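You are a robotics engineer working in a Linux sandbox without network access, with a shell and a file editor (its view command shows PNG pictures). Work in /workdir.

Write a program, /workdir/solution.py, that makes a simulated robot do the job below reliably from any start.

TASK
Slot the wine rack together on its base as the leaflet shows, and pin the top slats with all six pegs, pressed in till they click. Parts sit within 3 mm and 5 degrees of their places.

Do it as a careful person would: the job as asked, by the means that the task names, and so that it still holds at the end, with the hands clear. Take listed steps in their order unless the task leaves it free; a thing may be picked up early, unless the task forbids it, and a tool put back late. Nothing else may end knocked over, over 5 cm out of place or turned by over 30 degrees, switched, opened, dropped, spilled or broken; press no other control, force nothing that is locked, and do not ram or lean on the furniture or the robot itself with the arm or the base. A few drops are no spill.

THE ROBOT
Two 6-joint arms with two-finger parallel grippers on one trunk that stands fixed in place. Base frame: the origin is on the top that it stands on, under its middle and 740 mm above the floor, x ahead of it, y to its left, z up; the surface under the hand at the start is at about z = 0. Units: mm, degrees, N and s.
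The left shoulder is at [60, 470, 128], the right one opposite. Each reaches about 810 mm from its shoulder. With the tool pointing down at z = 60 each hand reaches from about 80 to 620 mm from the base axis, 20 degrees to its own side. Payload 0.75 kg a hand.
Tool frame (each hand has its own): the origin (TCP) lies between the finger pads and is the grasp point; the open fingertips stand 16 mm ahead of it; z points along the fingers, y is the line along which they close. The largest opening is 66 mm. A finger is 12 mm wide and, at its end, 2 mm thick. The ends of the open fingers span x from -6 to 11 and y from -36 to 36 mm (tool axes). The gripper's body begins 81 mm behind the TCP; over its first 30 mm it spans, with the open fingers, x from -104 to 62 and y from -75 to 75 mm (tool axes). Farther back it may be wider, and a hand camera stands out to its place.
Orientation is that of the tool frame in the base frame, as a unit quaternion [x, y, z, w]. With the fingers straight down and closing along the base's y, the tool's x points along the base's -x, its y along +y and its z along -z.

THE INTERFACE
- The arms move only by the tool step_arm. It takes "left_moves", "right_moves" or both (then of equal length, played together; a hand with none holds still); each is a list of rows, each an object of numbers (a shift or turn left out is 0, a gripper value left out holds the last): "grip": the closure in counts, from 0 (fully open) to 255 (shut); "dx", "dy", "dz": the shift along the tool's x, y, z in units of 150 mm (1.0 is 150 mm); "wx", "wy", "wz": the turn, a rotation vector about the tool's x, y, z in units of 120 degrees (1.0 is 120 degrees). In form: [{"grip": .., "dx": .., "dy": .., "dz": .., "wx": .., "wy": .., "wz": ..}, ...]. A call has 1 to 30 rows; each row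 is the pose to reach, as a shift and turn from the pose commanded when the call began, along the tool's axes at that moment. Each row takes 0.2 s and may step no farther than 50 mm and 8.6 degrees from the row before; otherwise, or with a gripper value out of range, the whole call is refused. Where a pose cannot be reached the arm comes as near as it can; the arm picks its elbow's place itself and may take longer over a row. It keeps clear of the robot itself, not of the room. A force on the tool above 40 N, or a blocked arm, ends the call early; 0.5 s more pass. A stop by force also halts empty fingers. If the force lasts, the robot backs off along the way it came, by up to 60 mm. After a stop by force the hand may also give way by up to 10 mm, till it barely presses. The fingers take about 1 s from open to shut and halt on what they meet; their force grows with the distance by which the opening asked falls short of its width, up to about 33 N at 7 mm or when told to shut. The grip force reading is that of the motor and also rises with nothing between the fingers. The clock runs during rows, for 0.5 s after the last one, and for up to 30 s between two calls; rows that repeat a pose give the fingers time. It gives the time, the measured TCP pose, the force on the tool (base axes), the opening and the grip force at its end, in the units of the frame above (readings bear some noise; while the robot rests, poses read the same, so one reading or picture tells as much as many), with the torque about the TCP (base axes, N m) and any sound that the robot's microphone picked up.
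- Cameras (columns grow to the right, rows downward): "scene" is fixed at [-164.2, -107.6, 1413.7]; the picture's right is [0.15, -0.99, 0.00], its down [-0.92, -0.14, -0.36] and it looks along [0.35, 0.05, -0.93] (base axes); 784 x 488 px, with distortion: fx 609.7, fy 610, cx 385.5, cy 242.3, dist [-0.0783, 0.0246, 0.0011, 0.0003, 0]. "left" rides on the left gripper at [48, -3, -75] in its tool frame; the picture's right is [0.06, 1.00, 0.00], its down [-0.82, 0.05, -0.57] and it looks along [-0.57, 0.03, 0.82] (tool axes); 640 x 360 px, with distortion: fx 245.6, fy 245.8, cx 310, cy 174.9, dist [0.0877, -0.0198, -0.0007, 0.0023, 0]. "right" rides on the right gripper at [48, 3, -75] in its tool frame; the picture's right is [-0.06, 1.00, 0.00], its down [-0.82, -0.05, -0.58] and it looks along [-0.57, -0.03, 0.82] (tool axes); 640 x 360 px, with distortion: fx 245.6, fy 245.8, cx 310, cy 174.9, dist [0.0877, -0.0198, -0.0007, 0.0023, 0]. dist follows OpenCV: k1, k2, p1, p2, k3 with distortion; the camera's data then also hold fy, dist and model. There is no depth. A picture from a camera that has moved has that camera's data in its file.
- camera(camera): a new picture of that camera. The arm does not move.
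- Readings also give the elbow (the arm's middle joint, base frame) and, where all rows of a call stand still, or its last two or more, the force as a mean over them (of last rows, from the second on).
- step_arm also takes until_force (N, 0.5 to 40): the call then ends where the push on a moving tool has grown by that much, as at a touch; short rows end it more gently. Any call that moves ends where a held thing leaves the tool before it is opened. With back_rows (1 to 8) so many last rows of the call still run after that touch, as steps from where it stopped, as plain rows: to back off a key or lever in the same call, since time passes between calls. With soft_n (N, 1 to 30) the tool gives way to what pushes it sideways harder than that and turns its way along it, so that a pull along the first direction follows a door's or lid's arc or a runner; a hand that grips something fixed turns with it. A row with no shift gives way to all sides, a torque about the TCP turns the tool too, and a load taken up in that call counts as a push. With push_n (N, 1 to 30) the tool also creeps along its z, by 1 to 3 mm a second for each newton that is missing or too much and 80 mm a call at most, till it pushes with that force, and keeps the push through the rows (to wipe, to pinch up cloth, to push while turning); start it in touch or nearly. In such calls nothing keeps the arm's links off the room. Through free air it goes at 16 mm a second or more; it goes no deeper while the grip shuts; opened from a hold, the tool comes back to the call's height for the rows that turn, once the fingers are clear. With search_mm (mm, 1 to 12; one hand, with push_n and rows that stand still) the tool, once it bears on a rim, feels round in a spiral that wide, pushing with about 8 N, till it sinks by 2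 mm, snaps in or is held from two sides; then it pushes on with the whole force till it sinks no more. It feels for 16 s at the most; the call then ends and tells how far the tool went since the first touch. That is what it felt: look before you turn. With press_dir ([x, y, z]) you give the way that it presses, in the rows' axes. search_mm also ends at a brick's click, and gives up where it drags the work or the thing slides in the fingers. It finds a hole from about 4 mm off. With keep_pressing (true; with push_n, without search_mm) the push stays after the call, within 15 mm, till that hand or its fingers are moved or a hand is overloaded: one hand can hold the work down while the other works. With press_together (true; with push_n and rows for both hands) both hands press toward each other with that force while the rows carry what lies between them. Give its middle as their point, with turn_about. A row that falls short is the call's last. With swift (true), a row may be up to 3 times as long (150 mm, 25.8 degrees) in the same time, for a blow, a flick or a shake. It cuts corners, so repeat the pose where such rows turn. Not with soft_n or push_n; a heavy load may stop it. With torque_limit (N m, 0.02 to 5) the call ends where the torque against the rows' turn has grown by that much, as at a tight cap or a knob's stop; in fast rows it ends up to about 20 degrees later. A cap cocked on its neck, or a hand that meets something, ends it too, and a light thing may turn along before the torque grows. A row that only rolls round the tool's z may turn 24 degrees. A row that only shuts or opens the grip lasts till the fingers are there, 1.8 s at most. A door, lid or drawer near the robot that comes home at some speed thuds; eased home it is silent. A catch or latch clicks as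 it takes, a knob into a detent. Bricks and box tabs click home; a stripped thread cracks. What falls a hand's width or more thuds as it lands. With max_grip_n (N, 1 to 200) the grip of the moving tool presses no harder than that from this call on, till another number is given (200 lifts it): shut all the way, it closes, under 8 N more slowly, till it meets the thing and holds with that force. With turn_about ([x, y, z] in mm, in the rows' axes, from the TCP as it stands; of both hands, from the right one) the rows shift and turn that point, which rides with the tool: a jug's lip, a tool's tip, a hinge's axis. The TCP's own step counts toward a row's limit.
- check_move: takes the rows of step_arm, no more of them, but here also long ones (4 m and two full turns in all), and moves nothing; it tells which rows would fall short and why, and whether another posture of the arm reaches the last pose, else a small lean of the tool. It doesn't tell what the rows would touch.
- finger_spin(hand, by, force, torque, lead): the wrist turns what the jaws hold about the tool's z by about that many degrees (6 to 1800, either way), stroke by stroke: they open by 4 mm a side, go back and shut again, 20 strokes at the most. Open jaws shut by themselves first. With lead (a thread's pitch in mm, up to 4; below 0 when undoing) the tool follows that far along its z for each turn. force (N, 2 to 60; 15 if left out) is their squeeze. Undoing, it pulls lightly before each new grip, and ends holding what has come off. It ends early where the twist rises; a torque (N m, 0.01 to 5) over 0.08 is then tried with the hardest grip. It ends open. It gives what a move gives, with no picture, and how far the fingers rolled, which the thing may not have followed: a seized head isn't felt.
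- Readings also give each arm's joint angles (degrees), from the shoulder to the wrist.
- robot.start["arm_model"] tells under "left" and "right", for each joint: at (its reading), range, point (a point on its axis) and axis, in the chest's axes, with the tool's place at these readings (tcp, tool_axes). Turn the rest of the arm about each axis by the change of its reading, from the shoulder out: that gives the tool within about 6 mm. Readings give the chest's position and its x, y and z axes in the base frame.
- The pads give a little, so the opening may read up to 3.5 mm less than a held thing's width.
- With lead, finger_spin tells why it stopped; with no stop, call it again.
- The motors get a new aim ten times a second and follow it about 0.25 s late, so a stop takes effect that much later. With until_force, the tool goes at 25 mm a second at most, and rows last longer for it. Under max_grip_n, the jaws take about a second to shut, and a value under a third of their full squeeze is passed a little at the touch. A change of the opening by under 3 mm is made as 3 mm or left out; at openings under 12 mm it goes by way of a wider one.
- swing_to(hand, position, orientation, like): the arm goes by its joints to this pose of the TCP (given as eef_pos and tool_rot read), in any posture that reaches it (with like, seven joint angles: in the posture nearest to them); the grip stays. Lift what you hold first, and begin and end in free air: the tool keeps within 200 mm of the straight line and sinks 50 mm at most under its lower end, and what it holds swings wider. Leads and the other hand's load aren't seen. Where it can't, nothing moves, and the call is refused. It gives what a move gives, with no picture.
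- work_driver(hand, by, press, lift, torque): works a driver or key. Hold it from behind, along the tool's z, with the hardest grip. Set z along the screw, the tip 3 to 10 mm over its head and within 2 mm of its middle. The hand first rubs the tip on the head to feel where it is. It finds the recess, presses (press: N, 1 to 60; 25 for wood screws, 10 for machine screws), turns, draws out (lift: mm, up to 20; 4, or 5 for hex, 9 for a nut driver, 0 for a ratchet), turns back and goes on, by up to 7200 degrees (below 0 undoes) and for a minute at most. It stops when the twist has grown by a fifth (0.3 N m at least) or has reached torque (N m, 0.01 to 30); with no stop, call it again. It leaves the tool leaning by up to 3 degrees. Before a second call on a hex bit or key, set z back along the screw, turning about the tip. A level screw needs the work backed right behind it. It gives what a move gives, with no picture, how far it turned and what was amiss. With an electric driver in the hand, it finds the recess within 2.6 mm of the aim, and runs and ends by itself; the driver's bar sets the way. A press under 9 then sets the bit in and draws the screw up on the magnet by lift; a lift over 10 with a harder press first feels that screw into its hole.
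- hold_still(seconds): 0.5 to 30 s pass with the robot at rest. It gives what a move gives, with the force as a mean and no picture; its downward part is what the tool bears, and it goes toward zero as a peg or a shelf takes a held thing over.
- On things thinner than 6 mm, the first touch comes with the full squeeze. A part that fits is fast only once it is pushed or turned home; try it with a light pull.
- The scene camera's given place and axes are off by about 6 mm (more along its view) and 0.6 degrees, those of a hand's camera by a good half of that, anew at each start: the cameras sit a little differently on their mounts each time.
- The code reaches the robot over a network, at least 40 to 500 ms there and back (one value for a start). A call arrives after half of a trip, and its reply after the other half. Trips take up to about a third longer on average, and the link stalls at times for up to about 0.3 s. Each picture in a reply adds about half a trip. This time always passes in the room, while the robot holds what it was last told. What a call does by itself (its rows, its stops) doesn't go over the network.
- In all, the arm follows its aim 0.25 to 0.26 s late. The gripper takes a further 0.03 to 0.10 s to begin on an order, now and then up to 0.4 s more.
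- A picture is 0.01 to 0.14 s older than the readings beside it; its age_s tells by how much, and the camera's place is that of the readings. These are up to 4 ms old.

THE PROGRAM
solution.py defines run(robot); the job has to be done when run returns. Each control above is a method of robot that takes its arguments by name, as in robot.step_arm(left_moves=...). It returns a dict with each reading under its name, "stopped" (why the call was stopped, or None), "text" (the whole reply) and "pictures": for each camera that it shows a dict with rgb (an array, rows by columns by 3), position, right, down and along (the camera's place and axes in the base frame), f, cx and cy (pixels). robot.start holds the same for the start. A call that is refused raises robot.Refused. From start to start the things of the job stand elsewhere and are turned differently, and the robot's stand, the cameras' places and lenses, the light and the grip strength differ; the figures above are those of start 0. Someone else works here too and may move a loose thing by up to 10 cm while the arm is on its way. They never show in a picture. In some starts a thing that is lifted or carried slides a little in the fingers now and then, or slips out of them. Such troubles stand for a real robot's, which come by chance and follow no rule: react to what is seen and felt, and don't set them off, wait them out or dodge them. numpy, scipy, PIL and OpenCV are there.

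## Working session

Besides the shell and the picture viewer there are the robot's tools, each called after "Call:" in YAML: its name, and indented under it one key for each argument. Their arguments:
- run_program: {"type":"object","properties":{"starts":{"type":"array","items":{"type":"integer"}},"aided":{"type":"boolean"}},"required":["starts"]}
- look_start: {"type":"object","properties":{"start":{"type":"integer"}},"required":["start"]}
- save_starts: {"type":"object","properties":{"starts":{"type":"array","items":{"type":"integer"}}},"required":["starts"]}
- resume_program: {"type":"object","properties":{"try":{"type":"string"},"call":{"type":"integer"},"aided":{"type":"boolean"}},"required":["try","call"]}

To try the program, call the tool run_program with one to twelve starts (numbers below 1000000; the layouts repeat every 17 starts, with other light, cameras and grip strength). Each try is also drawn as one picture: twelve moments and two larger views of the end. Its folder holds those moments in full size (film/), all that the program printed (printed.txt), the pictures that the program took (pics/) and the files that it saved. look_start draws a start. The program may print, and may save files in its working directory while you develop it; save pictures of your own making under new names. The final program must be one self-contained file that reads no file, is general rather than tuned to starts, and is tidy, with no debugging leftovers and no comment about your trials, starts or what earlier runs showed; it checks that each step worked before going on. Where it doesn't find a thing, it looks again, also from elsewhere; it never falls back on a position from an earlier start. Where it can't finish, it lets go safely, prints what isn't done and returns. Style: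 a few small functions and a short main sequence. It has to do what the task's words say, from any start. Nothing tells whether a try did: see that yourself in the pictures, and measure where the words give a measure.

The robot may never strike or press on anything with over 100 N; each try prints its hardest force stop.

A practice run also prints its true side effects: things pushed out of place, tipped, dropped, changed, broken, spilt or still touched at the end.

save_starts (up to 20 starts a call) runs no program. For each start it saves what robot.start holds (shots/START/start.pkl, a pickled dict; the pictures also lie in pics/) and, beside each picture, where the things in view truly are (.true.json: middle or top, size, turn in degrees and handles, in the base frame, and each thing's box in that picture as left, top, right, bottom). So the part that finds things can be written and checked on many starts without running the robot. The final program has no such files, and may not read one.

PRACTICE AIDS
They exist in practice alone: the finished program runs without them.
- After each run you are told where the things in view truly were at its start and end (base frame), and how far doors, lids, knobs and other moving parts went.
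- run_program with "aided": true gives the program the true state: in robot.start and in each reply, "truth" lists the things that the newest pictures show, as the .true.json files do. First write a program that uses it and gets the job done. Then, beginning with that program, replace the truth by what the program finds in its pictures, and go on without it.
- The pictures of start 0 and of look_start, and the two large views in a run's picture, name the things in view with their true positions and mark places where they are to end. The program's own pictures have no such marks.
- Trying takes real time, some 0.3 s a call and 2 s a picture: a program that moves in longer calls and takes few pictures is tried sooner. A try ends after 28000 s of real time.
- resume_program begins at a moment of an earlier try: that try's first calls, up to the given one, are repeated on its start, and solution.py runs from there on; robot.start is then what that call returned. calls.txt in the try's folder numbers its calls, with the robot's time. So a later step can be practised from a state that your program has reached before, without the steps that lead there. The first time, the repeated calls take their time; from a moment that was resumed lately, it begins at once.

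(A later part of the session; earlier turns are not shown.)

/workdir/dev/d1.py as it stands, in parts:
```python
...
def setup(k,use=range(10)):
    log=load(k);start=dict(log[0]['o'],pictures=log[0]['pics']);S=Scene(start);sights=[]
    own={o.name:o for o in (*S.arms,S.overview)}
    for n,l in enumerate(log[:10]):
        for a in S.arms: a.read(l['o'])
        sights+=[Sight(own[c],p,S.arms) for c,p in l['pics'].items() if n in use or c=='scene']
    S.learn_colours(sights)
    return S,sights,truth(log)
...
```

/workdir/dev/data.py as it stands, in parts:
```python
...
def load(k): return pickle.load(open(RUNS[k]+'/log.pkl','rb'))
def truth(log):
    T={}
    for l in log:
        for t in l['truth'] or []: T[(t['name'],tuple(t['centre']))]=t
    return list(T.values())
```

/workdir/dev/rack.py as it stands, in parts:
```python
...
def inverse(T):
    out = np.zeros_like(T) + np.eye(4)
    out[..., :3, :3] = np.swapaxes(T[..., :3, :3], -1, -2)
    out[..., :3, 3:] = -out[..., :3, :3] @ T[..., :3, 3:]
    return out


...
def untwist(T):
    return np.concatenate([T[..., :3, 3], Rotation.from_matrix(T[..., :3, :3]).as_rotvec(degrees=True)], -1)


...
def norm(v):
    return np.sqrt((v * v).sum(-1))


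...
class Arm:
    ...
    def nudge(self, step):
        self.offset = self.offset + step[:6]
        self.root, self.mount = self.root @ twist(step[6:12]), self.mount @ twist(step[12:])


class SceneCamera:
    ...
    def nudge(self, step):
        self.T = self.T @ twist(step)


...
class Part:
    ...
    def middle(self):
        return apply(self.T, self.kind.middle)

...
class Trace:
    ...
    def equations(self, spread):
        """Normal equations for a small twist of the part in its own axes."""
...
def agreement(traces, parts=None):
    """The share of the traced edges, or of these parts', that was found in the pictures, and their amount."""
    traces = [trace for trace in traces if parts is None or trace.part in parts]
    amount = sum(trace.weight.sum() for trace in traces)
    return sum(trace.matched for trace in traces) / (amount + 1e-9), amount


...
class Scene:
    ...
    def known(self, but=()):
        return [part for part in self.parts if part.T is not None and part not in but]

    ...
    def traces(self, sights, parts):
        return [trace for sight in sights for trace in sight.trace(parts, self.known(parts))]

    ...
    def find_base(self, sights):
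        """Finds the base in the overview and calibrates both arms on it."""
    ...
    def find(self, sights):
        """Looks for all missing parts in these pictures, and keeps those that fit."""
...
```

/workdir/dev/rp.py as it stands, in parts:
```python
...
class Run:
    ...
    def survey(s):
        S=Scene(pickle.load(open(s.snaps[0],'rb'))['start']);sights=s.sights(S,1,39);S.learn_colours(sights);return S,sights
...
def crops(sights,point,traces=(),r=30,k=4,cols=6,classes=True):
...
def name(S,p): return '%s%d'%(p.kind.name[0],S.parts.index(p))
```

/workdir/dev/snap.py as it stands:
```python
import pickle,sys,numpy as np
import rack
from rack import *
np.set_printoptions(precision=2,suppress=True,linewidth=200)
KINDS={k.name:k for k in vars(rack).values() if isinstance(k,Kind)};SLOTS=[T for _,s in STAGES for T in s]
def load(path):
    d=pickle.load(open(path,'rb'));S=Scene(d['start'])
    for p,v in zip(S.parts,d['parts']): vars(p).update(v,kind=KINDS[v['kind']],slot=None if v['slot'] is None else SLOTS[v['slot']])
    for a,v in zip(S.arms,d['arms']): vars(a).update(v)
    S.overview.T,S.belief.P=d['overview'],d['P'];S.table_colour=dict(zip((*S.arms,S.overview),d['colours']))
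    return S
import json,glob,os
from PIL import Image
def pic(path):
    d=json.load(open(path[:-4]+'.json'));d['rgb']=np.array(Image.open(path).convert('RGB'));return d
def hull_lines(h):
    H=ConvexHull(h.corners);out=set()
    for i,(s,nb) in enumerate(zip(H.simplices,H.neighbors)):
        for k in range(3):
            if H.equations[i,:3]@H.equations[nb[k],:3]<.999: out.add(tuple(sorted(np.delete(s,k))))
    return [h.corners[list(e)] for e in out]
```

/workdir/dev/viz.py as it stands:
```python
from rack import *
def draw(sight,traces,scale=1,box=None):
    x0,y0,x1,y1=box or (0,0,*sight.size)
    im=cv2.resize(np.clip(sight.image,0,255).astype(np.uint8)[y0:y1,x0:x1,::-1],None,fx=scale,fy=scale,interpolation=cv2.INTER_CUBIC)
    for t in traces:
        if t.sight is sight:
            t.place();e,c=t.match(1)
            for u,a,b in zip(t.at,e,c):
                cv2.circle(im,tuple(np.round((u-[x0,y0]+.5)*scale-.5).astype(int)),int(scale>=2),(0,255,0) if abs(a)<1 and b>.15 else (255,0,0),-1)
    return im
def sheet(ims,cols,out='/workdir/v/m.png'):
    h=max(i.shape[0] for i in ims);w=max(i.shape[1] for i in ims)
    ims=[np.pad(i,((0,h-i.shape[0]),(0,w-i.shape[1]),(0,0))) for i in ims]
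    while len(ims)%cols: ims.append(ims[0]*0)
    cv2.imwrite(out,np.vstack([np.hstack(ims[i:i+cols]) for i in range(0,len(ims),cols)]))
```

```bash
cd /workdir; cat build.py; cat e; cat dev/footer.py; cat dev/hooks.py; cat dev/rp.py; cat dev/lg.sh; ls dev; df -h . | tail -1; du -sh runs
```

```text
import glob,sys
src=''.join(open(f).read() for f in sorted(glob.glob('/workdir/src/[a-y]_*.py'))).rstrip()+'\n'
open('/workdir/dev/rack.py','w').write(src)
if len(sys.argv)>1:
    extra=''.join(open(f).read() for f in sys.argv[1:] if f!='final')
    open('/workdir/solution.py','w').write(src+extra)
#!/bin/sh
# run an edit script from stdin, then rebuild
cd /workdir/dev && PYTHONPATH=.:$PYTHONPATH python3 - && cd .. && python3 build.py dev/footer.py && python3 -c "import sys;sys.path.insert(0,'dev');import rack"


import sys; sys.path.insert(0,'/workdir/dev')
import hooks
run=hooks.install(globals())
"""Development logging round the real program."""
import os,sys,time,pickle,json,traceback,copyreg
import numpy as np,cv2
np.set_printoptions(precision=1,suppress=True,linewidth=200)
def install(G):
    cfg=json.load(open('/workdir/dev/cfg.json'))
    st=dict(calls=0,clock=0,looks=0,rig=None);f=[None];data=[]
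    def log(*a):
        if f[0] is None: f[0]=open('log.txt','a')
        print('[%d %.0fs]'%(st['calls'],st['clock']),*a,file=f[0],flush=True)
    G['log']=log;G['ST']=st
    Rig,Scene=G['Rig'],G['Scene'];inverse,untwist,agreement,apply=G['inverse'],G['untwist'],G['agreement'],G['apply']
    def name(p): return '%s%d'%(p.kind.name[0],st['rig'].scene.parts.index(p))
    def wrap(owner,key,before=None,after=None):
        d=owner if isinstance(owner,dict) else None
        orig=d[key] if d else getattr(owner,key)
        def w(*a,**k):
            m=before(*a,**k) if before else None
            r=orig(*a,**k)
            if after: after(r,m,*a,**k)
            return r
        if d: d[key]=w
        else: setattr(owner,key,w)
    class Proxy:
        def __init__(s,robot): s.r=robot;s.start=robot.start;s.Refused=robot.Refused
        def __getattr__(s,n):
            def w(**k):
                try: r=getattr(s.r,n)(**k)
                except s.Refused as e: log('REFUSED',n,e);raise
                st['calls']+=1
                if 'clock' in r: st['clock']=r['clock']
                if r.get('stopped'): log('STOP',r['stopped'],r['text'][:400])
                extra=[l for l in r.get('text','').split('\n') if any(w in l.lower() for w in ('click','thud','sound','short','crack','heard'))]
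                if extra: log('TEXT',extra)
                if r.get('truth'): st['truth']=r['truth']
                return r
            return w
    def after_call(r,m,rig,control,**k):
        data.append(dict(n=st['calls'],control=control,moved=[a for a in k if 'moves' in a],arms=[dict(q=a.q,c=a.command,strain=a.ways,bias=a.bias,w=a.width,load=a.load and a.load.kind.name,F=r[a.name+'_force'],M=r[a.name+'_torque']) for a in rig.arms]))
    wrap(Rig,'call',None,after_call)
    def after_straight(r,m,rig,arm,T,pace=.2,free=True):
        P=arm.pose();log('  straight',arm.name[0],'d',T[:3,3]-m[:3,3],'err',P[:3,3]-T[:3,3],untwist(inverse(T)@P)[3:],'F',np.array(r[arm.name+'_force']),'' if free else 'CONTACT')
    wrap(Rig,'straight',lambda rig,arm,*a,**k:arm.pose(),after_straight)
    wrap(Rig,'travel',None,lambda r,m,rig,arm,q:log('  travel',arm.name[0],arm.pose()[:3,3],'err',arm.pose()[:3,3]-arm.frames(q)[5][:3,3]))
    wrap(Rig,'open_to',None,lambda r,m,rig,arm,w:log('  grip',arm.name[0],w,'->',arm.width))
    def draw(s,traces):
        im=np.clip(s.image,0,255).astype(np.uint8)[...,::-1];im=cv2.resize(im,None,fx=2,fy=2,interpolation=cv2.INTER_CUBIC)
        for t in traces:
            if t.sight is s and t.part.T is not None:
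                t.place();e,c=t.match(1)
                for u,a,b in zip(t.at,e,c): cv2.circle(im,tuple(np.round(u*2+.5).astype(int)),1,(0,255,0) if abs(a)<1 and b>.15 else (255,0,0),-1)
        return im
    def before_look(rig,*o,**k): return {p:p.T for p in rig.scene.known()},[a.grip for a in rig.arms]
    def after_look(tr,m,rig,*o,**k):
        S=rig.scene;out=[]
        for p,T in m[0].items():
            sh,am=agreement(tr,[p])
            if p.T is None: out.append('%s LOST(%.2f/%d)'%(name(p),sh,am));continue
            d=p.middle()-apply(T,p.kind.middle)
            if np.abs(d).max()>.8 or (sh<.5 and am>25) or any(a.load is p for a in rig.arms): out.append('%s %s %.2f/%d'%(name(p),d,sh,am))
        for a,g in zip(rig.arms,m[1]):
            if a.load and a.load.T is not None: out.append('inhand %s'%untwist(a.grip@st['plan'].tool))
        p=st.get('plan')
        if p and p.slot is not None and p.part.T is not None:
            ft=apply(inverse(G['fitted_slot'](S,p.part.kind,p.slot))@p.part.T,G['FEET'][p.part.kind]);ft=ft[np.argsort(ft[:,0])]-G['FEET'][p.part.kind]
            if np.abs(ft).max()<50: out.append('feet %s'%ft.ravel())
        sights=list(dict.fromkeys(t.sight for t in tr))
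        log('  look',' '.join('%s:%.2f'%(s.owner.name[0],agreement([t for t in tr if t.sight is s])[0]) for s in sights),'|',' ; '.join(out))
        os.makedirs('ov',exist_ok=True)
        if cfg.get('overlays',True):
            for s in sights: cv2.imwrite('ov/%04d_%s.jpg'%(st['calls'],s.owner.name),draw(s,tr),[cv2.IMWRITE_JPEG_QUALITY,85])
    wrap(Rig,'look',before_look,after_look)
    wrap(Rig,'watch',None,lambda r,m,rig,arm,*a,**k:log('  watch',arm.name[0],arm.pose()[:3,3],'NONE' if r is None else ''))
    wrap(Scene,'chase',lambda S,p,s:log('  chase',name(p)))
    wrap(Scene,'find',lambda S,s:[p for p in S.parts if p.T is None],lambda r,m,S,s:log('find',' '.join('%s%s'%(name(p),'?' if p.T is None else p.middle()[:2].round().astype(int)) for p in m)))
    KINDS={k.name:k for k in G.values() if isinstance(k,G['Kind'])};SLOTS=[T for _,s in G['STAGES'] for T in s]
    def snapshot(rig):
        S=rig.scene;os.makedirs('snap',exist_ok=True)
        plain=lambda o:{k:v for k,v in vars(o).items() if isinstance(v,(np.ndarray,float,int,bool,str,type(None)))}
        pickle.dump(dict(parts=[dict(plain(p),kind=p.kind.name,slot=None if p.slot is None else [k for k,T in enumerate(SLOTS) if T is p.slot][0]) for p in S.parts],
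            arms=[plain(a) for a in S.arms],overview=S.overview.T,P=S.belief.P,colours=[S.table_colour[o] for o in (*S.arms,S.overview)],start=st['start']),open('snap/%04d.pkl'%st['calls'],'wb'))
    def reload(path,robot):
        d=pickle.load(open(path,'rb'));st['start']=robot.start=d['start'];rig=Rig(robot);S=rig.scene
        for p,v in zip(S.parts,d['parts']): vars(p).update(v,kind=KINDS[v['kind']],slot=None if v['slot'] is None else SLOTS[v['slot']])
        for a,v in zip(S.arms,d['arms']): vars(a).update(v)
        S.overview.T,S.belief.P=d['overview'],d['P'];S.table_colour=dict(zip((*S.arms,S.overview),d['colours']));st['calls']=int(path[-8:-4])
        return rig
    G['reload_snapshot']=reload
    def before_carry(rig,p):
        st['plan']=p;snapshot(rig)
        log('CARRY',p.arm.name,name(p.part),p.part.middle(),'->',apply(p.goal,p.part.kind.middle),'relay' if p.slot is None else 'slot','cost %.1f'%p.cost,'lean %.0f/%.0f'%tuple(np.degrees(np.arccos(-(T@p.tool)[2,2])) for T in (p.part.T,p.goal)),'at',p.tool[:3,3],'cpu %.0f'%time.process_time())
        if cfg.get('stop_at')==p.part.kind.name and p.slot is not None: raise KeyboardInterrupt
    def after_carry(r,m,rig,p):
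        st['plan']=None;st['n']=st.get('n',0)+1
        if st['n']>=cfg.get('carries',999): snapshot(rig);raise KeyboardInterrupt
    wrap(G,'carry_out',before_carry,after_carry)
    wrap(G,'press',lambda rig,p:(snapshot(rig),log('PRESS',name(p))),lambda r,m,rig,p:log('  pressed',p.home))
    wrap(Rig,'bear_down',None,lambda r,m,rig,arm,T,F:log('  bear',arm.name[0],F,'err',arm.pose()[:3,3]-T[:3,3],'F',np.array(r[arm.name+'_force']),'lean %.0f'%np.degrees(np.arccos(-T[2,2]))))
    if cfg.get('presspics'): wrap(Rig,'bear_down',None,lambda r,m,rig,arm,T,F:(rig.scene.belief.loosen([p for p in rig.scene.rack() if p.kind.name=='peg' and not p.home],[1,1,4,0,0,0],T*0+np.eye(4)),rig.look(rig.scene.other(arm))))
    def after_attempt(r,m,rig,*a):
        if len(rig.scene.known())<len(rig.scene.parts):
            snapshot(rig);log('MISSING',[name(p) for p in rig.scene.parts if p.T is None]);st['miss']=st.get('miss',0)+1
            if st['miss']>=cfg.get('misses',1): raise KeyboardInterrupt
    wrap(G,'attempt',None,after_attempt)
    def prn(*a,**k): log('PRINT',*a);print('[%d]'%st['calls'],*[str(x)[:110] for x in a])
    G['print']=prn
    main=G['run']
    def run(robot):
        robot=Proxy(robot)
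        if cfg.get('resume'):
            rig=reload(cfg['resume'],robot);G['Rig']=lambda r:rig;st['rig']=rig
            G['survey']=lambda rig:rig.pictures(*rig.arms)
        else:
            st['start']={k:v for k,v in robot.start.items() if k!='pictures'};st['start']['pictures']={c:{k:v for k,v in p.items() if k!='rgb'} for c,p in robot.start['pictures'].items()}
            wrap(Rig,'__init__',lambda rig,r:st.update(rig=rig))
        try:
            if cfg.get('script'): exec(open(cfg['script']).read(),dict(G,rig=st['rig'],robot=robot,snapshot=snapshot))
            else: main(robot)
        except KeyboardInterrupt: pass
        except Exception: log(traceback.format_exc());print(traceback.format_exc()[-500:])
        finally:
            pickle.dump(data,open('data.pkl','wb'));print('calls',st['calls'],'clock',st['clock'],'cpu %.0f'%time.process_time())
            if st['rig'] and st['rig'].scene.table_colour:
                S=st['rig'].scene;print('home',' '.join(name(p) for p in S.parts if p.home))
    return run
import os;os.environ['OMP_NUM_THREADS']=os.environ['OPENBLAS_NUM_THREADS']='1'
from snap import *
import time
np.set_printoptions(precision=1,suppress=True,linewidth=200)
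class Run:
    def __init__(s,name):
        s.dir='/workdir/runs/'+name
        cams=[int(l.split()[0]) for l in open(s.dir+'/calls.txt') if l.split()[-1]=='camera']
        files=sorted((f for f in glob.glob(s.dir+'/pics/*.png') if '/000_' not in f),key=lambda f:int(f.split('/')[-1].split('_')[0]))
        s.pics=dict(zip(cams[-len(files):],files));s.data=pickle.load(open(s.dir+'/data.pkl','rb'));s.snaps=sorted(glob.glob(s.dir+'/snap/*.pkl'))
    def scene(s,call): return load([f for f in s.snaps if int(f[-8:-4])<=call or f==s.snaps[0]][-1])
    def pose(s,S,call):
        r=[r for r in s.data if r['n']<=call]
        if r:
            for a,v in zip(S.arms,r[-1]['arms']): a.q,a.width=v['q'],v['w']
    def sights(s,S,a,b):
        own={o.name:o for o in (*S.arms,S.overview)};out=[]
        for n,f in s.pics.items():
            if a<=n<=b:
                s.pose(S,n);out.append(Sight(own[f[:-4].split('_')[-1]],pic(f),S.arms));out[-1].n=n
                if S.table_colour: out[-1].classify(S.table_colour[out[-1].owner])
        return out
    def survey(s):
        S=Scene(pickle.load(open(s.snaps[0],'rb'))['start']);sights=s.sights(S,1,39);S.learn_colours(sights);return S,sights
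def draw(s,traces,k=2):
    im=np.clip(s.image,0,255).astype(np.uint8)[...,::-1];im=cv2.resize(im,None,fx=k,fy=k,interpolation=cv2.INTER_CUBIC)
    for t in traces:
        if t.sight is s and t.part.T is not None:
            t.place();e,c=t.match(1)
            for u,a,b in zip(t.at,e,c): cv2.circle(im,tuple(np.round(u*k+(k-1)/2).astype(int)),1,(0,255,0) if abs(a)<1 and b>.15 else (255,0,0),-1)
    return im
def crops(sights,point,traces=(),r=30,k=4,cols=6,classes=True):
    ims=[]
    for s in sights:
        u=s.project(np.array(point,float))
        if s.shows(u) and apply(inverse(s.T),np.array(point,float))[2]>20:
            def cut(im,k): return cv2.getRectSubPix(im,(2*r*k,2*r*k),tuple(u*k))
            a=cut(draw(s,traces,k),k);cv2.putText(a,'%s %s'%(s.owner.name,getattr(s,'n','')),(3,12),0,.45,(0,255,255))
            if classes: a=np.vstack([a,cut(cv2.resize(np.uint8(s.classes[...,::-1]*255),None,fx=k,fy=k),k)[r*k//2:-r*k//2]])
            ims.append(a)
    while len(ims)%cols: ims.append(ims[0]*0)
    cv2.imwrite('/tmp/p.png',np.vstack([np.hstack(ims[i:i+cols]) for i in range(0,len(ims),cols)]))
def name(S,p): return '%s%d'%(p.kind.name[0],S.parts.index(p))
#!/bin/sh
# lg.sh run from to : log lines by call number
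awk -v a=$2 -v b=$3 '{n=substr($1,2)+0} n>=a && n<=b' /workdir/runs/$1/log.txt | grep -v "  grip\|  watch [lr] \[[^]]*\] $" | sed 's/  */ /g; s/\[ /[/g' | cut -c1-${4:-230}
__pycache__
a1.py
a2.py
a3.py
a4.py
a5.py
a6.py
a7.py
a8.py
all.sh
armdata.pkl
ba.pkl
ba.py
cams.pkl
cfg.json
colours.npy
crop.py
d1.py
d2.py
d3.py
d4.py
d5.py
d6.py
data.py
e1.py
exp_survey.py
footer.py
found0.pkl
found1.pkl
found10.pkl
found11.pkl
found12.pkl
found13.pkl
found14.pkl
found15.pkl
found16.pkl
found2.pkl
found3.pkl
found4.pkl
found5.pkl
found6.pkl
found7.pkl
found8.pkl
found9.pkl
geo.py
hooks.py
kin.py
lg.sh
mont.py
ovc.py
p1.py
p2.py
p3.py
p4.py
plot.py
rack.py
rp.py
s1.py
seats.py
sheet.py
snap.py
sub.py
t1.py
t2.py
t3.py
t4.py
t5.py
t6.py
t7.py
t8.py
t9.py
truth.py
viz.py
/dev/vda        252G  4.0G   78G   5% /
2.5G	runs
```

```bash
cd /workdir/dev; cat d1.py; cat snap.py; cat data.py; for s in 39 40 43 45; do echo == $s; grep -a "find\|MISSING" ../runs/018_start$s/log.txt | cut -c1-420 | head -8; done
```

```text
import os;os.environ['OMP_NUM_THREADS']=os.environ['OPENBLAS_NUM_THREADS']='1'
from viz import *
from data import *
import sys,time
np.set_printoptions(precision=1,suppress=True,linewidth=200)
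NAMES={'wine rack base':BASE,'scalloped rail':RAIL,'notched side board':NOTCHED,'drilled side board':DRILLED,'top slat':SLAT,'oak peg':PEG}
def setup(k,use=range(10)):
    log=load(k);start=dict(log[0]['o'],pictures=log[0]['pics']);S=Scene(start);sights=[]
    own={o.name:o for o in (*S.arms,S.overview)}
    for n,l in enumerate(log[:10]):
        for a in S.arms: a.read(l['o'])
        sights+=[Sight(own[c],p,S.arms) for c,p in l['pics'].items() if n in use or c=='scene']
    S.learn_colours(sights)
    return S,sights,truth(log)
def compare(S,T):
    A=np.array([t['centre'][:2] for t in T if NAMES.get(t['name'])]);out=[]
    for t in T:
        k=NAMES.get(t['name'])
        if k:
            c=[p for p in S.known() if p.kind is k]
            if not c: out.append((k.name,999,999));continue
            p=min(c,key=lambda p:norm(p.middle()[:2]-t['centre'][:2]));out.append((k.name,*(p.middle()[:2]-t['centre'][:2])))
    d=np.array([o[1:] for o in out]);m=np.median(d,0)
    return m,[(o[0],a.round()) for o,a,e in zip(out,A,d) if norm(e-m)>6]
if __name__=='__main__':
  for k in map(int,sys.argv[1:]):
    t0=time.time();S,sights,T=setup(k)
    S.find_base(sights);t1=time.time()
    b=[t for t in T if 'base' in t['name']][0]
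    if S.base.T is None: print(k,'NO BASE');continue
    e=S.base.middle()-b['centre']
    S.find(sights);t2=time.time()
    tr=S.traces(sights,S.known())
    for t in tr: t.equations(1)
    print(k,'base',e,*compare(S,T),'%.1f %.1f'%(t1-t0,t2-t1),'scene %.2f'%agreement([t for t in tr if t.sight.owner is S.overview])[0],[apply(p.T,np.array([-101.5,0,0]))[:2] for p in S.known() if p.kind is LEAFLET])
    print('    ',' '.join('%s%d'%(p.kind.name[0],100*agreement(tr,p)[0]) if p.T is not None else p.kind.name+'?' for p in S.parts),flush=True)
    import pickle;pickle.dump(dict(parts=[(p.kind.name,p.T) for p in S.parts],arms=[(a.offset,a.root,a.mount,a.given_mount) for a in S.arms],P=S.belief.P),open(f'/workdir/dev/found{k}.pkl','wb'))
  sheet([draw(s,tr) for s in sights[3:15]],3)
import pickle,sys,numpy as np
import rack
from rack import *
np.set_printoptions(precision=2,suppress=True,linewidth=200)
KINDS={k.name:k for k in vars(rack).values() if isinstance(k,Kind)};SLOTS=[T for _,s in STAGES for T in s]
def load(path):
    d=pickle.load(open(path,'rb'));S=Scene(d['start'])
    for p,v in zip(S.parts,d['parts']): vars(p).update(v,kind=KINDS[v['kind']],slot=None if v['slot'] is None else SLOTS[v['slot']])
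    for a,v in zip(S.arms,d['arms']): vars(a).update(v)
    S.overview.T,S.belief.P=d['overview'],d['P'];S.table_colour=dict(zip((*S.arms,S.overview),d['colours']))
    return S
import json,glob,os
from PIL import Image
def pic(path):
    d=json.load(open(path[:-4]+'.json'));d['rgb']=np.array(Image.open(path).convert('RGB'));return d
def hull_lines(h):
    H=ConvexHull(h.corners);out=set()
    for i,(s,nb) in enumerate(zip(H.simplices,H.neighbors)):
        for k in range(3):
            if H.equations[i,:3]@H.equations[nb[k],:3]<.999: out.add(tuple(sorted(np.delete(s,k))))
    return [h.corners[list(e)] for e in out]
import pickle,glob,os
RUNS={int(d.split('start')[1])%17:d for d in sorted(glob.glob('/workdir/runs/00[67]_start*')) if os.path.exists(d+'/log.pkl')}
def load(k): return pickle.load(open(RUNS[k]+'/log.pkl','rb'))
def truth(log):
    T={}
    for l in log:
        for t in l['truth'] or []: T[(t['name'],tuple(t['centre']))]=t
    return list(T.values())
== 39
[39 52s] find p1[ 492 -149] d2[ 406 -174] n3[ 297 -159] d4[ 347 -178] n5[ 261 -158] r6[501 396] r7[225 343] r8[330 424] r9[381 430] s10? s11[ 536 -367] s12? l13[576 252] p14[577 -36] p15[571  88] p16[ 594 -105] p17[ 568 -236] p18[ 297 -151] p19[ 357 -236]
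[42 52s] find s10[440 409] s12[120  36]
[242 409s] find p18[621  43]
[324 540s] find p19?
[330 552s] find p19?
[337 571s] find p19?
[345 594s] find p19?
[352 617s] find p19?
== 40
[39 56s] find p1[ 485 -252] d2[ 342 -274] n3[ 246 -253] n4[ 290 -262] d5[ 417 -251] r6[495 156] r7[256 297] r8[334 264] r9[384 253] s10[440 279] s11[144 -21] s12[ 364 -400] l13[574 189] p14[  60 -162] p15[ 297 -128] p16[ 656 -196] p17[ 434 -467] p18? p19[ 553 -160]
[42 56s] find p18?
[47 97s] find p18?
[54 116s] find p18?
[61 135s] find p18?
[68 157s] find p18[512 769]
[802 1311s] find p18?
[808 1322s] find p18[515 769]
== 43
[39 53s] find p1[ 484 -159] n2? d3[ 338 -150] n4[ 219 -160] d5[ 407 -151] r6[512 257] r7? r8[262 365] r9? s10? s11[ 266 -317] s12? l13[593 236] p14[ 407 -181] p15[ 404 -128] p16[720 -82] p17[ 490 -318] p18[ 326 -402] p19[ 539 -146]
[42 53s] find n2[128 -65] r7[145 181] r9[345 324] s10[416 412] s12[220  80]
[267 423s] find p14[564 -29] p15[ 564 -101]
[358 576s] find p16[717 -81]
== 45
[39 63s] find p1[ 484 -148] n2[ 257 -168] d3[ 412 -182] d4[ 347 -168] n5[ 297 -160] r6[397 411] r7[332 378] r8[244 343] r9[188 250] s10? s11[ 404 -372] s12[113 158] l13? p14[551 -20] p15[467 100] p16[ 546 -254] p17[ 141 -195] p18[ 408 -137] p19[ 606 -164]
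[42 63s] find s10[486 488] l13[592 252]
[167 322s] find n2?
[174 339s] find n2?
[181 361s] find n2[ 262 -168]
[305 577s] find p18[ 139 -123]
```

```bash
cd /workdir/dev; ls ../runs/018_start39 ../runs/018_start39/pics | head -40; cat > f0.py <<'E'
import pickle,numpy as np
from data import *
for k in range(17):
    T=truth(load(k));f=pickle.load(open(f'found{k}.pkl','rb'))
    tp=np.array([t['centre'] for t in T if t['name']=='oak peg'])
    fp=[(p[1]@[0,0,19,1])[:2].round().astype(int).tolist() if p[1] is not None else None for p in f['parts'] if p[0]=='peg']
    print(k,len(T),tp[:,:2].astype(int).tolist(),'| extra',[p for p in fp if p is None or np.linalg.norm(tp[:,:2]-p,axis=1).min()>8])
print(T[0],T[-1]); print(set(t['name'] for t in T))
E
python3 f0.py
```

```text
../runs/018_start39:
calls.txt
data.pkl
film
film.png
log.txt
ov
pics
printed.txt
snap
solution.py

../runs/018_start39/pics:
000_left.json
000_left.png
000_right.json
000_right.png
000_scene.json
000_scene.png
001_scene.json
001_scene.png
002_left.json
002_left.png
003_right.json
003_right.png
007_left.json
007_left.png
008_right.json
008_right.png
011_left.json
011_left.png
012_right.json
012_right.png
015_left.json
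015_left.png
016_right.json
016_right.png
018_left.json
018_left.png
019_right.json
0 17 [[512, -119], [580, -183], [612, -237], [605, -115], [479, -12]] | extra [[447, -483]]
1 18 [[245, 222], [628, 50], [507, 27], [610, 6], [532, 189], [243, 55]] | extra []
2 20 [[480, -307], [557, -211], [491, -32], [513, 122], [648, -4], [476, -239]] | extra []
3 16 [[554, -390], [601, -392], [581, 4], [525, -84]] | extra [[496, -407], [585, -183], [612, -392], [590, 6], [565, -390]]
4 16 [[554, -274], [617, -398], [578, -126], [578, -16]] | extra [[508, -82], [487, -10]]
5 18 [[586, -105], [569, -37], [613, 44], [563, 87], [601, 11]] | extra [[564, -237]]
6 16 [[297, -127], [656, -195], [62, -160], [434, -465]] | extra [[554, -156], [309, -487]]
7 16 [[176, -216], [122, -68], [464, -425], [242, -463]] | extra [[629, -197], [85, -234]]
8 16 [[205, -39], [536, 40], [525, -292], [350, -362]] | extra [[510, -222], [625, -184]]
9 16 [[327, -398], [565, -99], [717, -79], [541, -144]] | extra [[490, -316], [561, -26]]
10 17 [[516, -132], [527, 89], [519, 18], [457, 137], [599, -83]] | extra [[520, -61]]
11 18 [[552, -21], [607, -165], [466, 98], [546, -256], [142, -197], [140, -125]] | extra []
12 18 [[532, 77], [501, -43], [457, -49], [594, 135], [491, 153]] | extra [[618, -13]]
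13 17 [[523, 155], [621, -95], [533, 65], [564, -176], [164, -210]] | extra [[673, -172]]
14 16 [[221, -99], [134, -212], [534, 61], [232, 99]] | extra [[416, -9], [625, 194]]
15 16 [[594, -97], [259, -44], [385, -418], [568, -385]] | extra [[585, -286], [598, -104], [434, -194], [572, -392]]
16 18 [[574, 53], [563, -314], [466, 22], [554, -81], [598, -17], [397, -161]] | extra []
{'name': 'wine rack base', 'centre': [339.0, -3.0, 18.0], 'size': [225.0, 170.0, 36.0], 'yaw': -90.0, 'tilt': 0, 'foot_top_z': [0.0, 36.0]} {'name': 'oak peg', 'centre': [397.0, -161.0, 6.0], 'size': [16.0, 16.0, 38.0], 'yaw': -23.0, 'tilt': 80, 'foot_top_z': [-6.0, 19.0]}
{'wine rack base', 'top slat', 'scalloped rail', 'notched side board', 'oak peg', 'drilled side board'}
```

```bash
cd /workdir/dev; mkdir -p cal; cat > fh.py <<'E'
"""Harness: surveys with cached calibration, and the truth of each layout."""
from rp import *
import data,d1
EXTRA={0:[(447,-483)],3:[(496,-407),(585,-183)],4:[(508,-82),(487,-10)],5:[(564,-237)],6:[(554,-156),(309,-487)],7:[(629,-197),(85,-234)],8:[(510,-222),(625,-184)],9:[(490,-316),(561,-26)],10:[(520,-61)],12:[(618,-13)],13:[(673,-172)],14:[(416,-9),(625,194)],15:[(585,-286),(434,-194)]}
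if not os.path.exists('cal/truth.pkl'):
    pickle.dump({k:[(d1.NAMES[t['name']].name,t['centre'][:2],t['yaw']) for t in data.truth(data.load(k))]+[('peg',list(p),0) for p in EXTRA.get(k,[])] for k in range(17)},open('cal/truth.pkl','wb'))
TRUTH=pickle.load(open('cal/truth.pkl','rb'))
NEW=[os.path.basename(d) for d in sorted(glob.glob('/workdir/runs/01[89]_start*')+glob.glob('/workdir/runs/0[2-9]?_start*')) if glob.glob(d+'/snap/00[34]*.pkl')]
def get(key):
    """key: layout number of the old surveys, or a run's name"""
    if isinstance(key,int): S,sights,_=d1.setup(key);k=key
    else: S,sights=Run(key).survey();k=int(key.split('start')[1])%17
    f='cal/%s.pkl'%key
    if not os.path.exists(f):
        S.find_base(sights)
        pickle.dump(([(a.offset,a.root,a.mount) for a in S.arms],S.overview.T,S.base.T,S.belief.P,S.belief.strayed,[s.wobble for s in sights]),open(f,'wb'))
    A,S.overview.T,S.base.T,P,st,W=pickle.load(open(f,'rb'));n=36+6+6
    S.belief.P[:n,:n]=P[:n,:n];S.belief.strayed[:n]=st[:n]
    for a,v in zip(S.arms,A): a.offset,a.root,a.mount=v
    for s,w in zip(sights,W): s.wobble=w;s.nudge(np.zeros(6))
    return S,sights,TRUTH[k]
def judge(S,T):
    d=[]
    for n,c,_ in T:
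        ps=[p.middle()[:2]-c for p in S.known() if p.kind.name==n]
        d.append(min(ps,key=norm) if ps else np.array([999,999.]))
    m=np.median(d,0)
    missed=[(n[0],int(c[0]),int(c[1])) for (n,c,_),e in zip(T,d) if norm(e-m)>7]
    false=[(name(S,p),*p.middle()[:2].round().astype(int).tolist()) for p in S.known() if p.kind.name in [t[0] for t in T] and min(norm(p.middle()[:2]-m-c) for n,c,_ in T if n==p.kind.name)>7]
    return m,missed,false
def keys(args): return [int(a) if a.isdigit() else a for a in args] or list(range(17))+NEW
def one(key):
    S,sights,T=get(key);t=time.process_time()
    S.find(sights);t=time.process_time()-t
    tr=S.traces(sights,S.known())
    for x in tr: x.equations(1)
    m,missed,false=judge(S,T)
    return '%s %.0fs %s missed %s false %s %s\n     %s'%(key,t,m,missed,false,[p.kind.name for p in (S.parts[1],S.parts[13]) if p.T is None],' '.join('%s%d'%(p.kind.name[0],100*agreement(tr,[p])[0]) for p in S.known()))
if __name__=='__main__':
    from multiprocessing import Pool
    with Pool(2,maxtasksperchild=1) as P:
        for r in P.imap(one,keys(sys.argv[1:])): print(r,flush=True)
E
time python3 fh.py
```

```text
Traceback (most recent call last):
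  File "/workdir/dev/fh.py", line 6, in <module>
    pickle.dump({k:[(d1.NAMES[t['name']].name,t['centre'][:2],t['yaw']) for t in data.truth(data.load(k))]+[('peg',list(p),0) for p in EXTRA.get(k,[])] for k in range(17)},open('cal/truth.pkl','wb'))
                     ~~~~~~~~^^^^^^^^^^^
KeyError: 'peg holder'

real	0m0.592s
user	0m0.460s
sys	0m0.092s
```

```bash
cd /workdir/dev; sed -i "s/for t in data.truth(data.load(k))\]/for t in data.truth(data.load(k)) if t['name'] in d1.NAMES]/" fh.py; rm -f cal/truth.pkl; time python3 fh.py
```

```text
0 13s [-0.9  0.1] missed [] false [] []
     b85 p79 d83 n82 d82 n85 r85 r87 r83 r87 s78 s95 s93 l86 p70 p78 p77 p79 p76 p79
1 13s [3.4 0.2] missed [] false [] []
     b79 p79 n88 n82 d77 d79 r88 r89 r83 r83 s93 s90 s94 l76 p76 p69 p65 p73 p71 p65
2 13s [-0.91021558 -0.80781845] missed [] false [] []
     b77 p72 n87 n84 d76 d77 r82 r86 r84 r88 s88 s85 s89 l78 p77 p69 p77 p63 p75 p62
3 13s [ 8.10047471 -0.55262428] missed [('p', 496, -407)] false [('p14', 496, -405)] []
     b83 p80 n87 d80 d80 n84 r88 r84 r84 r86 s95 s91 s89 l79 p76 p71 p73 p78 p77 p73
4 14s [ 0.738983  -3.3134199] missed [] false [] []
     b81 p81 d79 n87 d81 n86 r88 r84 r86 r83 s80 s86 s82 l83 p70 p71 p71 p79 p68 p76
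5 14s [ 3.10549075 -0.63302119] missed [] false [] []
     b76 p79 n83 d83 n87 d82 r85 r85 r90 r86 s95 s93 s91 l79 p73 p75 p71 p74 p75 p62
6 21s [0.66023849 2.48560246] missed [('p', 309, -487)] false [] []
     b88 p81 n81 d81 d81 n84 r82 r86 r84 r86 s86 s85 s76 l75 p77 p71 p68 p79 p70
7 14s [0.95660967 1.07417592] missed [] false [] []
     b80 p81 n87 d80 d83 n89 r81 r86 r84 r85 s86 s79 s86 l87 p67 p70 p66 p65 p81 p75
8 13s [-0.65170441  2.47292636] missed [] false [] []
     b87 p90 d75 n85 n82 d73 r84 r86 r88 r80 s91 s87 s89 l77 p68 p68 p77 p83 p82 p72
9 13s [-0.07764599 -0.68916563] missed [] false [] []
     b83 p83 n86 n84 d80 d79 r84 r85 r87 r89 s90 s85 s85 l74 p77 p78 p75 p74 p71 p75
10 13s [0.35309022 0.03131019] missed [] false [] []
     b82 p91 d79 n83 d80 n87 r86 r86 r86 r86 s86 s79 s90 l84 p74 p73 p60 p67 p65 p75
11 13s [0.8915878 3.5361878] missed [] false [] []
     b81 p78 d80 n82 d76 n82 r86 r85 r85 r83 s95 s98 s78 l85 p67 p78 p74 p60 p69 p73
12 13s [ 1.47777999 -1.33062172] missed [] false [] []
     b79 p74 d80 n88 n86 d81 r88 r85 r85 r85 s86 s85 s89 l82 p77 p80 p72 p67 p72 p73
13 13s [ 0.71246468 -0.8714246 ] missed [] false [] []
     b77 p77 n84 n78 d78 d79 r73 r80 r79 r78 s86 s72 s72 l75 p67 p69 p67 p67 p64 p59
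14 13s [ 2.85785693 -0.04880221] missed [] false [] []
     b82 p79 d75 d79 n86 n88 r86 r86 r86 r84 s83 s94 s92 l79 p70 p76 p68 p75 p65 p62
15 13s [ 1.96612562 -3.29952813] missed [] false [] []
     b82 p86 d80 n83 d79 n86 r88 r84 r82 r82 s93 s97 s85 l85 p70 p68 p67 p65 p63 p70
16 13s [ 2.70867908 -0.85552852] missed [] false [] []
     b76 p88 n85 d83 d82 n86 r89 r82 r84 r87 s93 s84 s65 l80 p74 p74 p72 p71 p69 p65
018_start34 15s [-0.97143587  1.14644252] missed [] false [] []
     b85 p84 n85 d80 n86 d78 r84 r86 r88 r84 s93 s90 s84 l79 p80 p78 p77 p65 p73 p75
018_start36 12s [-0.97536272 -0.95163658] missed [] false [] []
     b74 p78 n86 n84 d78 d78 r83 r84 r78 r71 s95 s89 s55 l77 p73 p73 p74 p75 p78 p63
018_start37 12s [ 7.77030118 -2.6006185 ] missed [('p', 496, -407)] false [('p14', 496, -407)] []
     b85 p79 n86 n83 d79 d79 r83 r85 r85 r83 s94 s86 s92 l77 p79 p68 p69 p76 p76 p73
018_start38 12s [-0.30216597  0.18106794] missed [] false [] []
     b83 p85 d81 n84 d85 n86 r86 r86 r86 r86 s88 s85 s72 l77 p66 p79 p76 p76 p79 p73
018_start39 13s [6.36811403 0.98824538] missed [] false [] []
     b78 p72 d78 n82 d80 n84 r88 r84 r86 r82 s93 s91 s87 l83 p66 p69 p74 p72 p70 p64
018_start41 13s [ 2.60870622 -0.19157975] missed [] false [] []
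     b81 p78 n84 d79 d81 n89 r83 r82 r84 r81 s83 s89 s74 l81 p67 p74 p77 p62 p77 p69
018_start42 13s [-0.25907526  2.69785995] missed [] false [] []
     b76 p86 d75 n85 d75 n82 r81 r77 r73 r72 s90 s86 s72 l79 p66 p77 p72 p66 p72 p76
018_start43 13s [-0.40021948 -2.70543516] missed [] false [] []
     b80 p79 n84 n82 d75 d73 r81 r80 r82 r82 s85 s74 s88 l75 p67 p76 p60 p76 p75 p74
018_start44 12s [1.61672665 0.25984341] missed [] false [] []
     b85 p91 d81 n84 d82 n88 r87 r88 r86 r86 s87 s86 s84 l83 p73 p74 p76 p73 p74 p72
018_start45 13s [-0.73385777  2.26975418] missed [] false [] []
     b80 p82 n81 d76 n80 d72 r87 r86 r85 r84 s95 s91 s75 l73 p76 p72 p76 p62 p75 p65
018_start46 12s [ 2.67945291 -1.86203343] missed [] false [] []
     b84 p80 d79 n87 d80 n87 r88 r90 r86 r83 s96 s84 s89 l87 p77 p79 p70 p82 p79 p73
real	4m22.455s
user	8m25.287s
sys	0m3.775s
```

```bash
cd /workdir; diff runs/018_start39/solution.py solution.py && echo same; diff -r bak/src_018 src && echo same2; head -45 runs/018_start39/calls.txt | tr '\n' ';' | cut -c1-1500; grep -n "pictures\|def call_camera" -A0 src/h_robot.py
```

```text
same
same2
1 0.1 s camera;2 0.2 s camera;3 0.3 s camera;4 1.8 s swing_to;5 3.3 s swing_to;6 5.0 s step_arm;7 5.0 s camera;8 5.2 s camera;9 7.8 s step_arm;10 7.9 s camera;11 8.0 s camera;12 11.9 s step_arm;13 11.9 s camera;14 12.1 s camera;15 14.1 s step_arm;16 14.2 s camera;17 14.3 s camera;18 16.6 s step_arm;19 16.7 s camera;20 16.8 s camera;21 16.9 s camera;22 20.2 s step_arm;23 23.4 s step_arm;24 23.5 s camera;25 23.6 s camera;26 26.5 s step_arm;27 26.6 s camera;28 26.7 s camera;29 30.3 s step_arm;30 34.0 s step_arm;31 34.1 s camera;32 34.2 s camera;33 34.4 s camera;34 39.8 s step_arm;35 45.2 s step_arm;36 45.3 s camera;37 45.4 s camera;38 48.6 s step_arm;39 51.8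 s step_arm;40 81.9 s camera;41 82.1 s camera;42 82.2 s camera;43 86.0 s step_arm;44 90.6 s step_arm;45 90.7 s camera;
117:    def pictures(self, *owners):
--
127:    def call_camera(self, name):
128:        return self.robot.camera(camera=name)['pictures'][name]
--
131:        """Brings the scene up to date with new pictures."""
132:        traces = self.scene.follow(self.pictures(*owners), doubtful)
```

```bash
cd /workdir/dev; cat > f1.py <<'E'
from fh import *
S,sights=Run('018_start39').survey();S.find_base(sights)
old=[s.T.copy() for s in sights]
for s in sights: s.nudge(np.zeros(6))
print([round(float(norm(untwist(inverse(a)@s.T)[:3])),1) for a,s in zip(old,sights)])
print([round(float(norm(untwist(inverse(a)@s.T)[3:])),1) for a,s in zip(old,sights)])
S,sights,T=get('018_start40');S.find(sights);print(judge(S,T))
tr=S.traces(sights,S.known())
crops(sights,[309,-487,6],tr)
E
python3 f1.py
```

```text
[1.8, 7.4, 0.0, 5.7, 0.0, 5.3, 0.0, 6.4, 8.5, 5.0, 0.0, 5.1, 0.0, 1.8, 5.6, 0.0, 4.0, 0.0, 12.8, 10.1, 1.8, 6.4, 0.0]
[0.6, 0.7, 0.0, 0.7, 0.0, 0.7, 0.0, 0.7, 1.1, 0.7, 0.0, 0.7, 0.0, 0.6, 0.7, 0.0, 0.7, 0.0, 1.2, 0.9, 0.6, 0.7, 0.0]
(array([ 0. , -0.5]), [('d', 417, -250), ('p', 309, -487)], [('p18', 409, -318)])
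```

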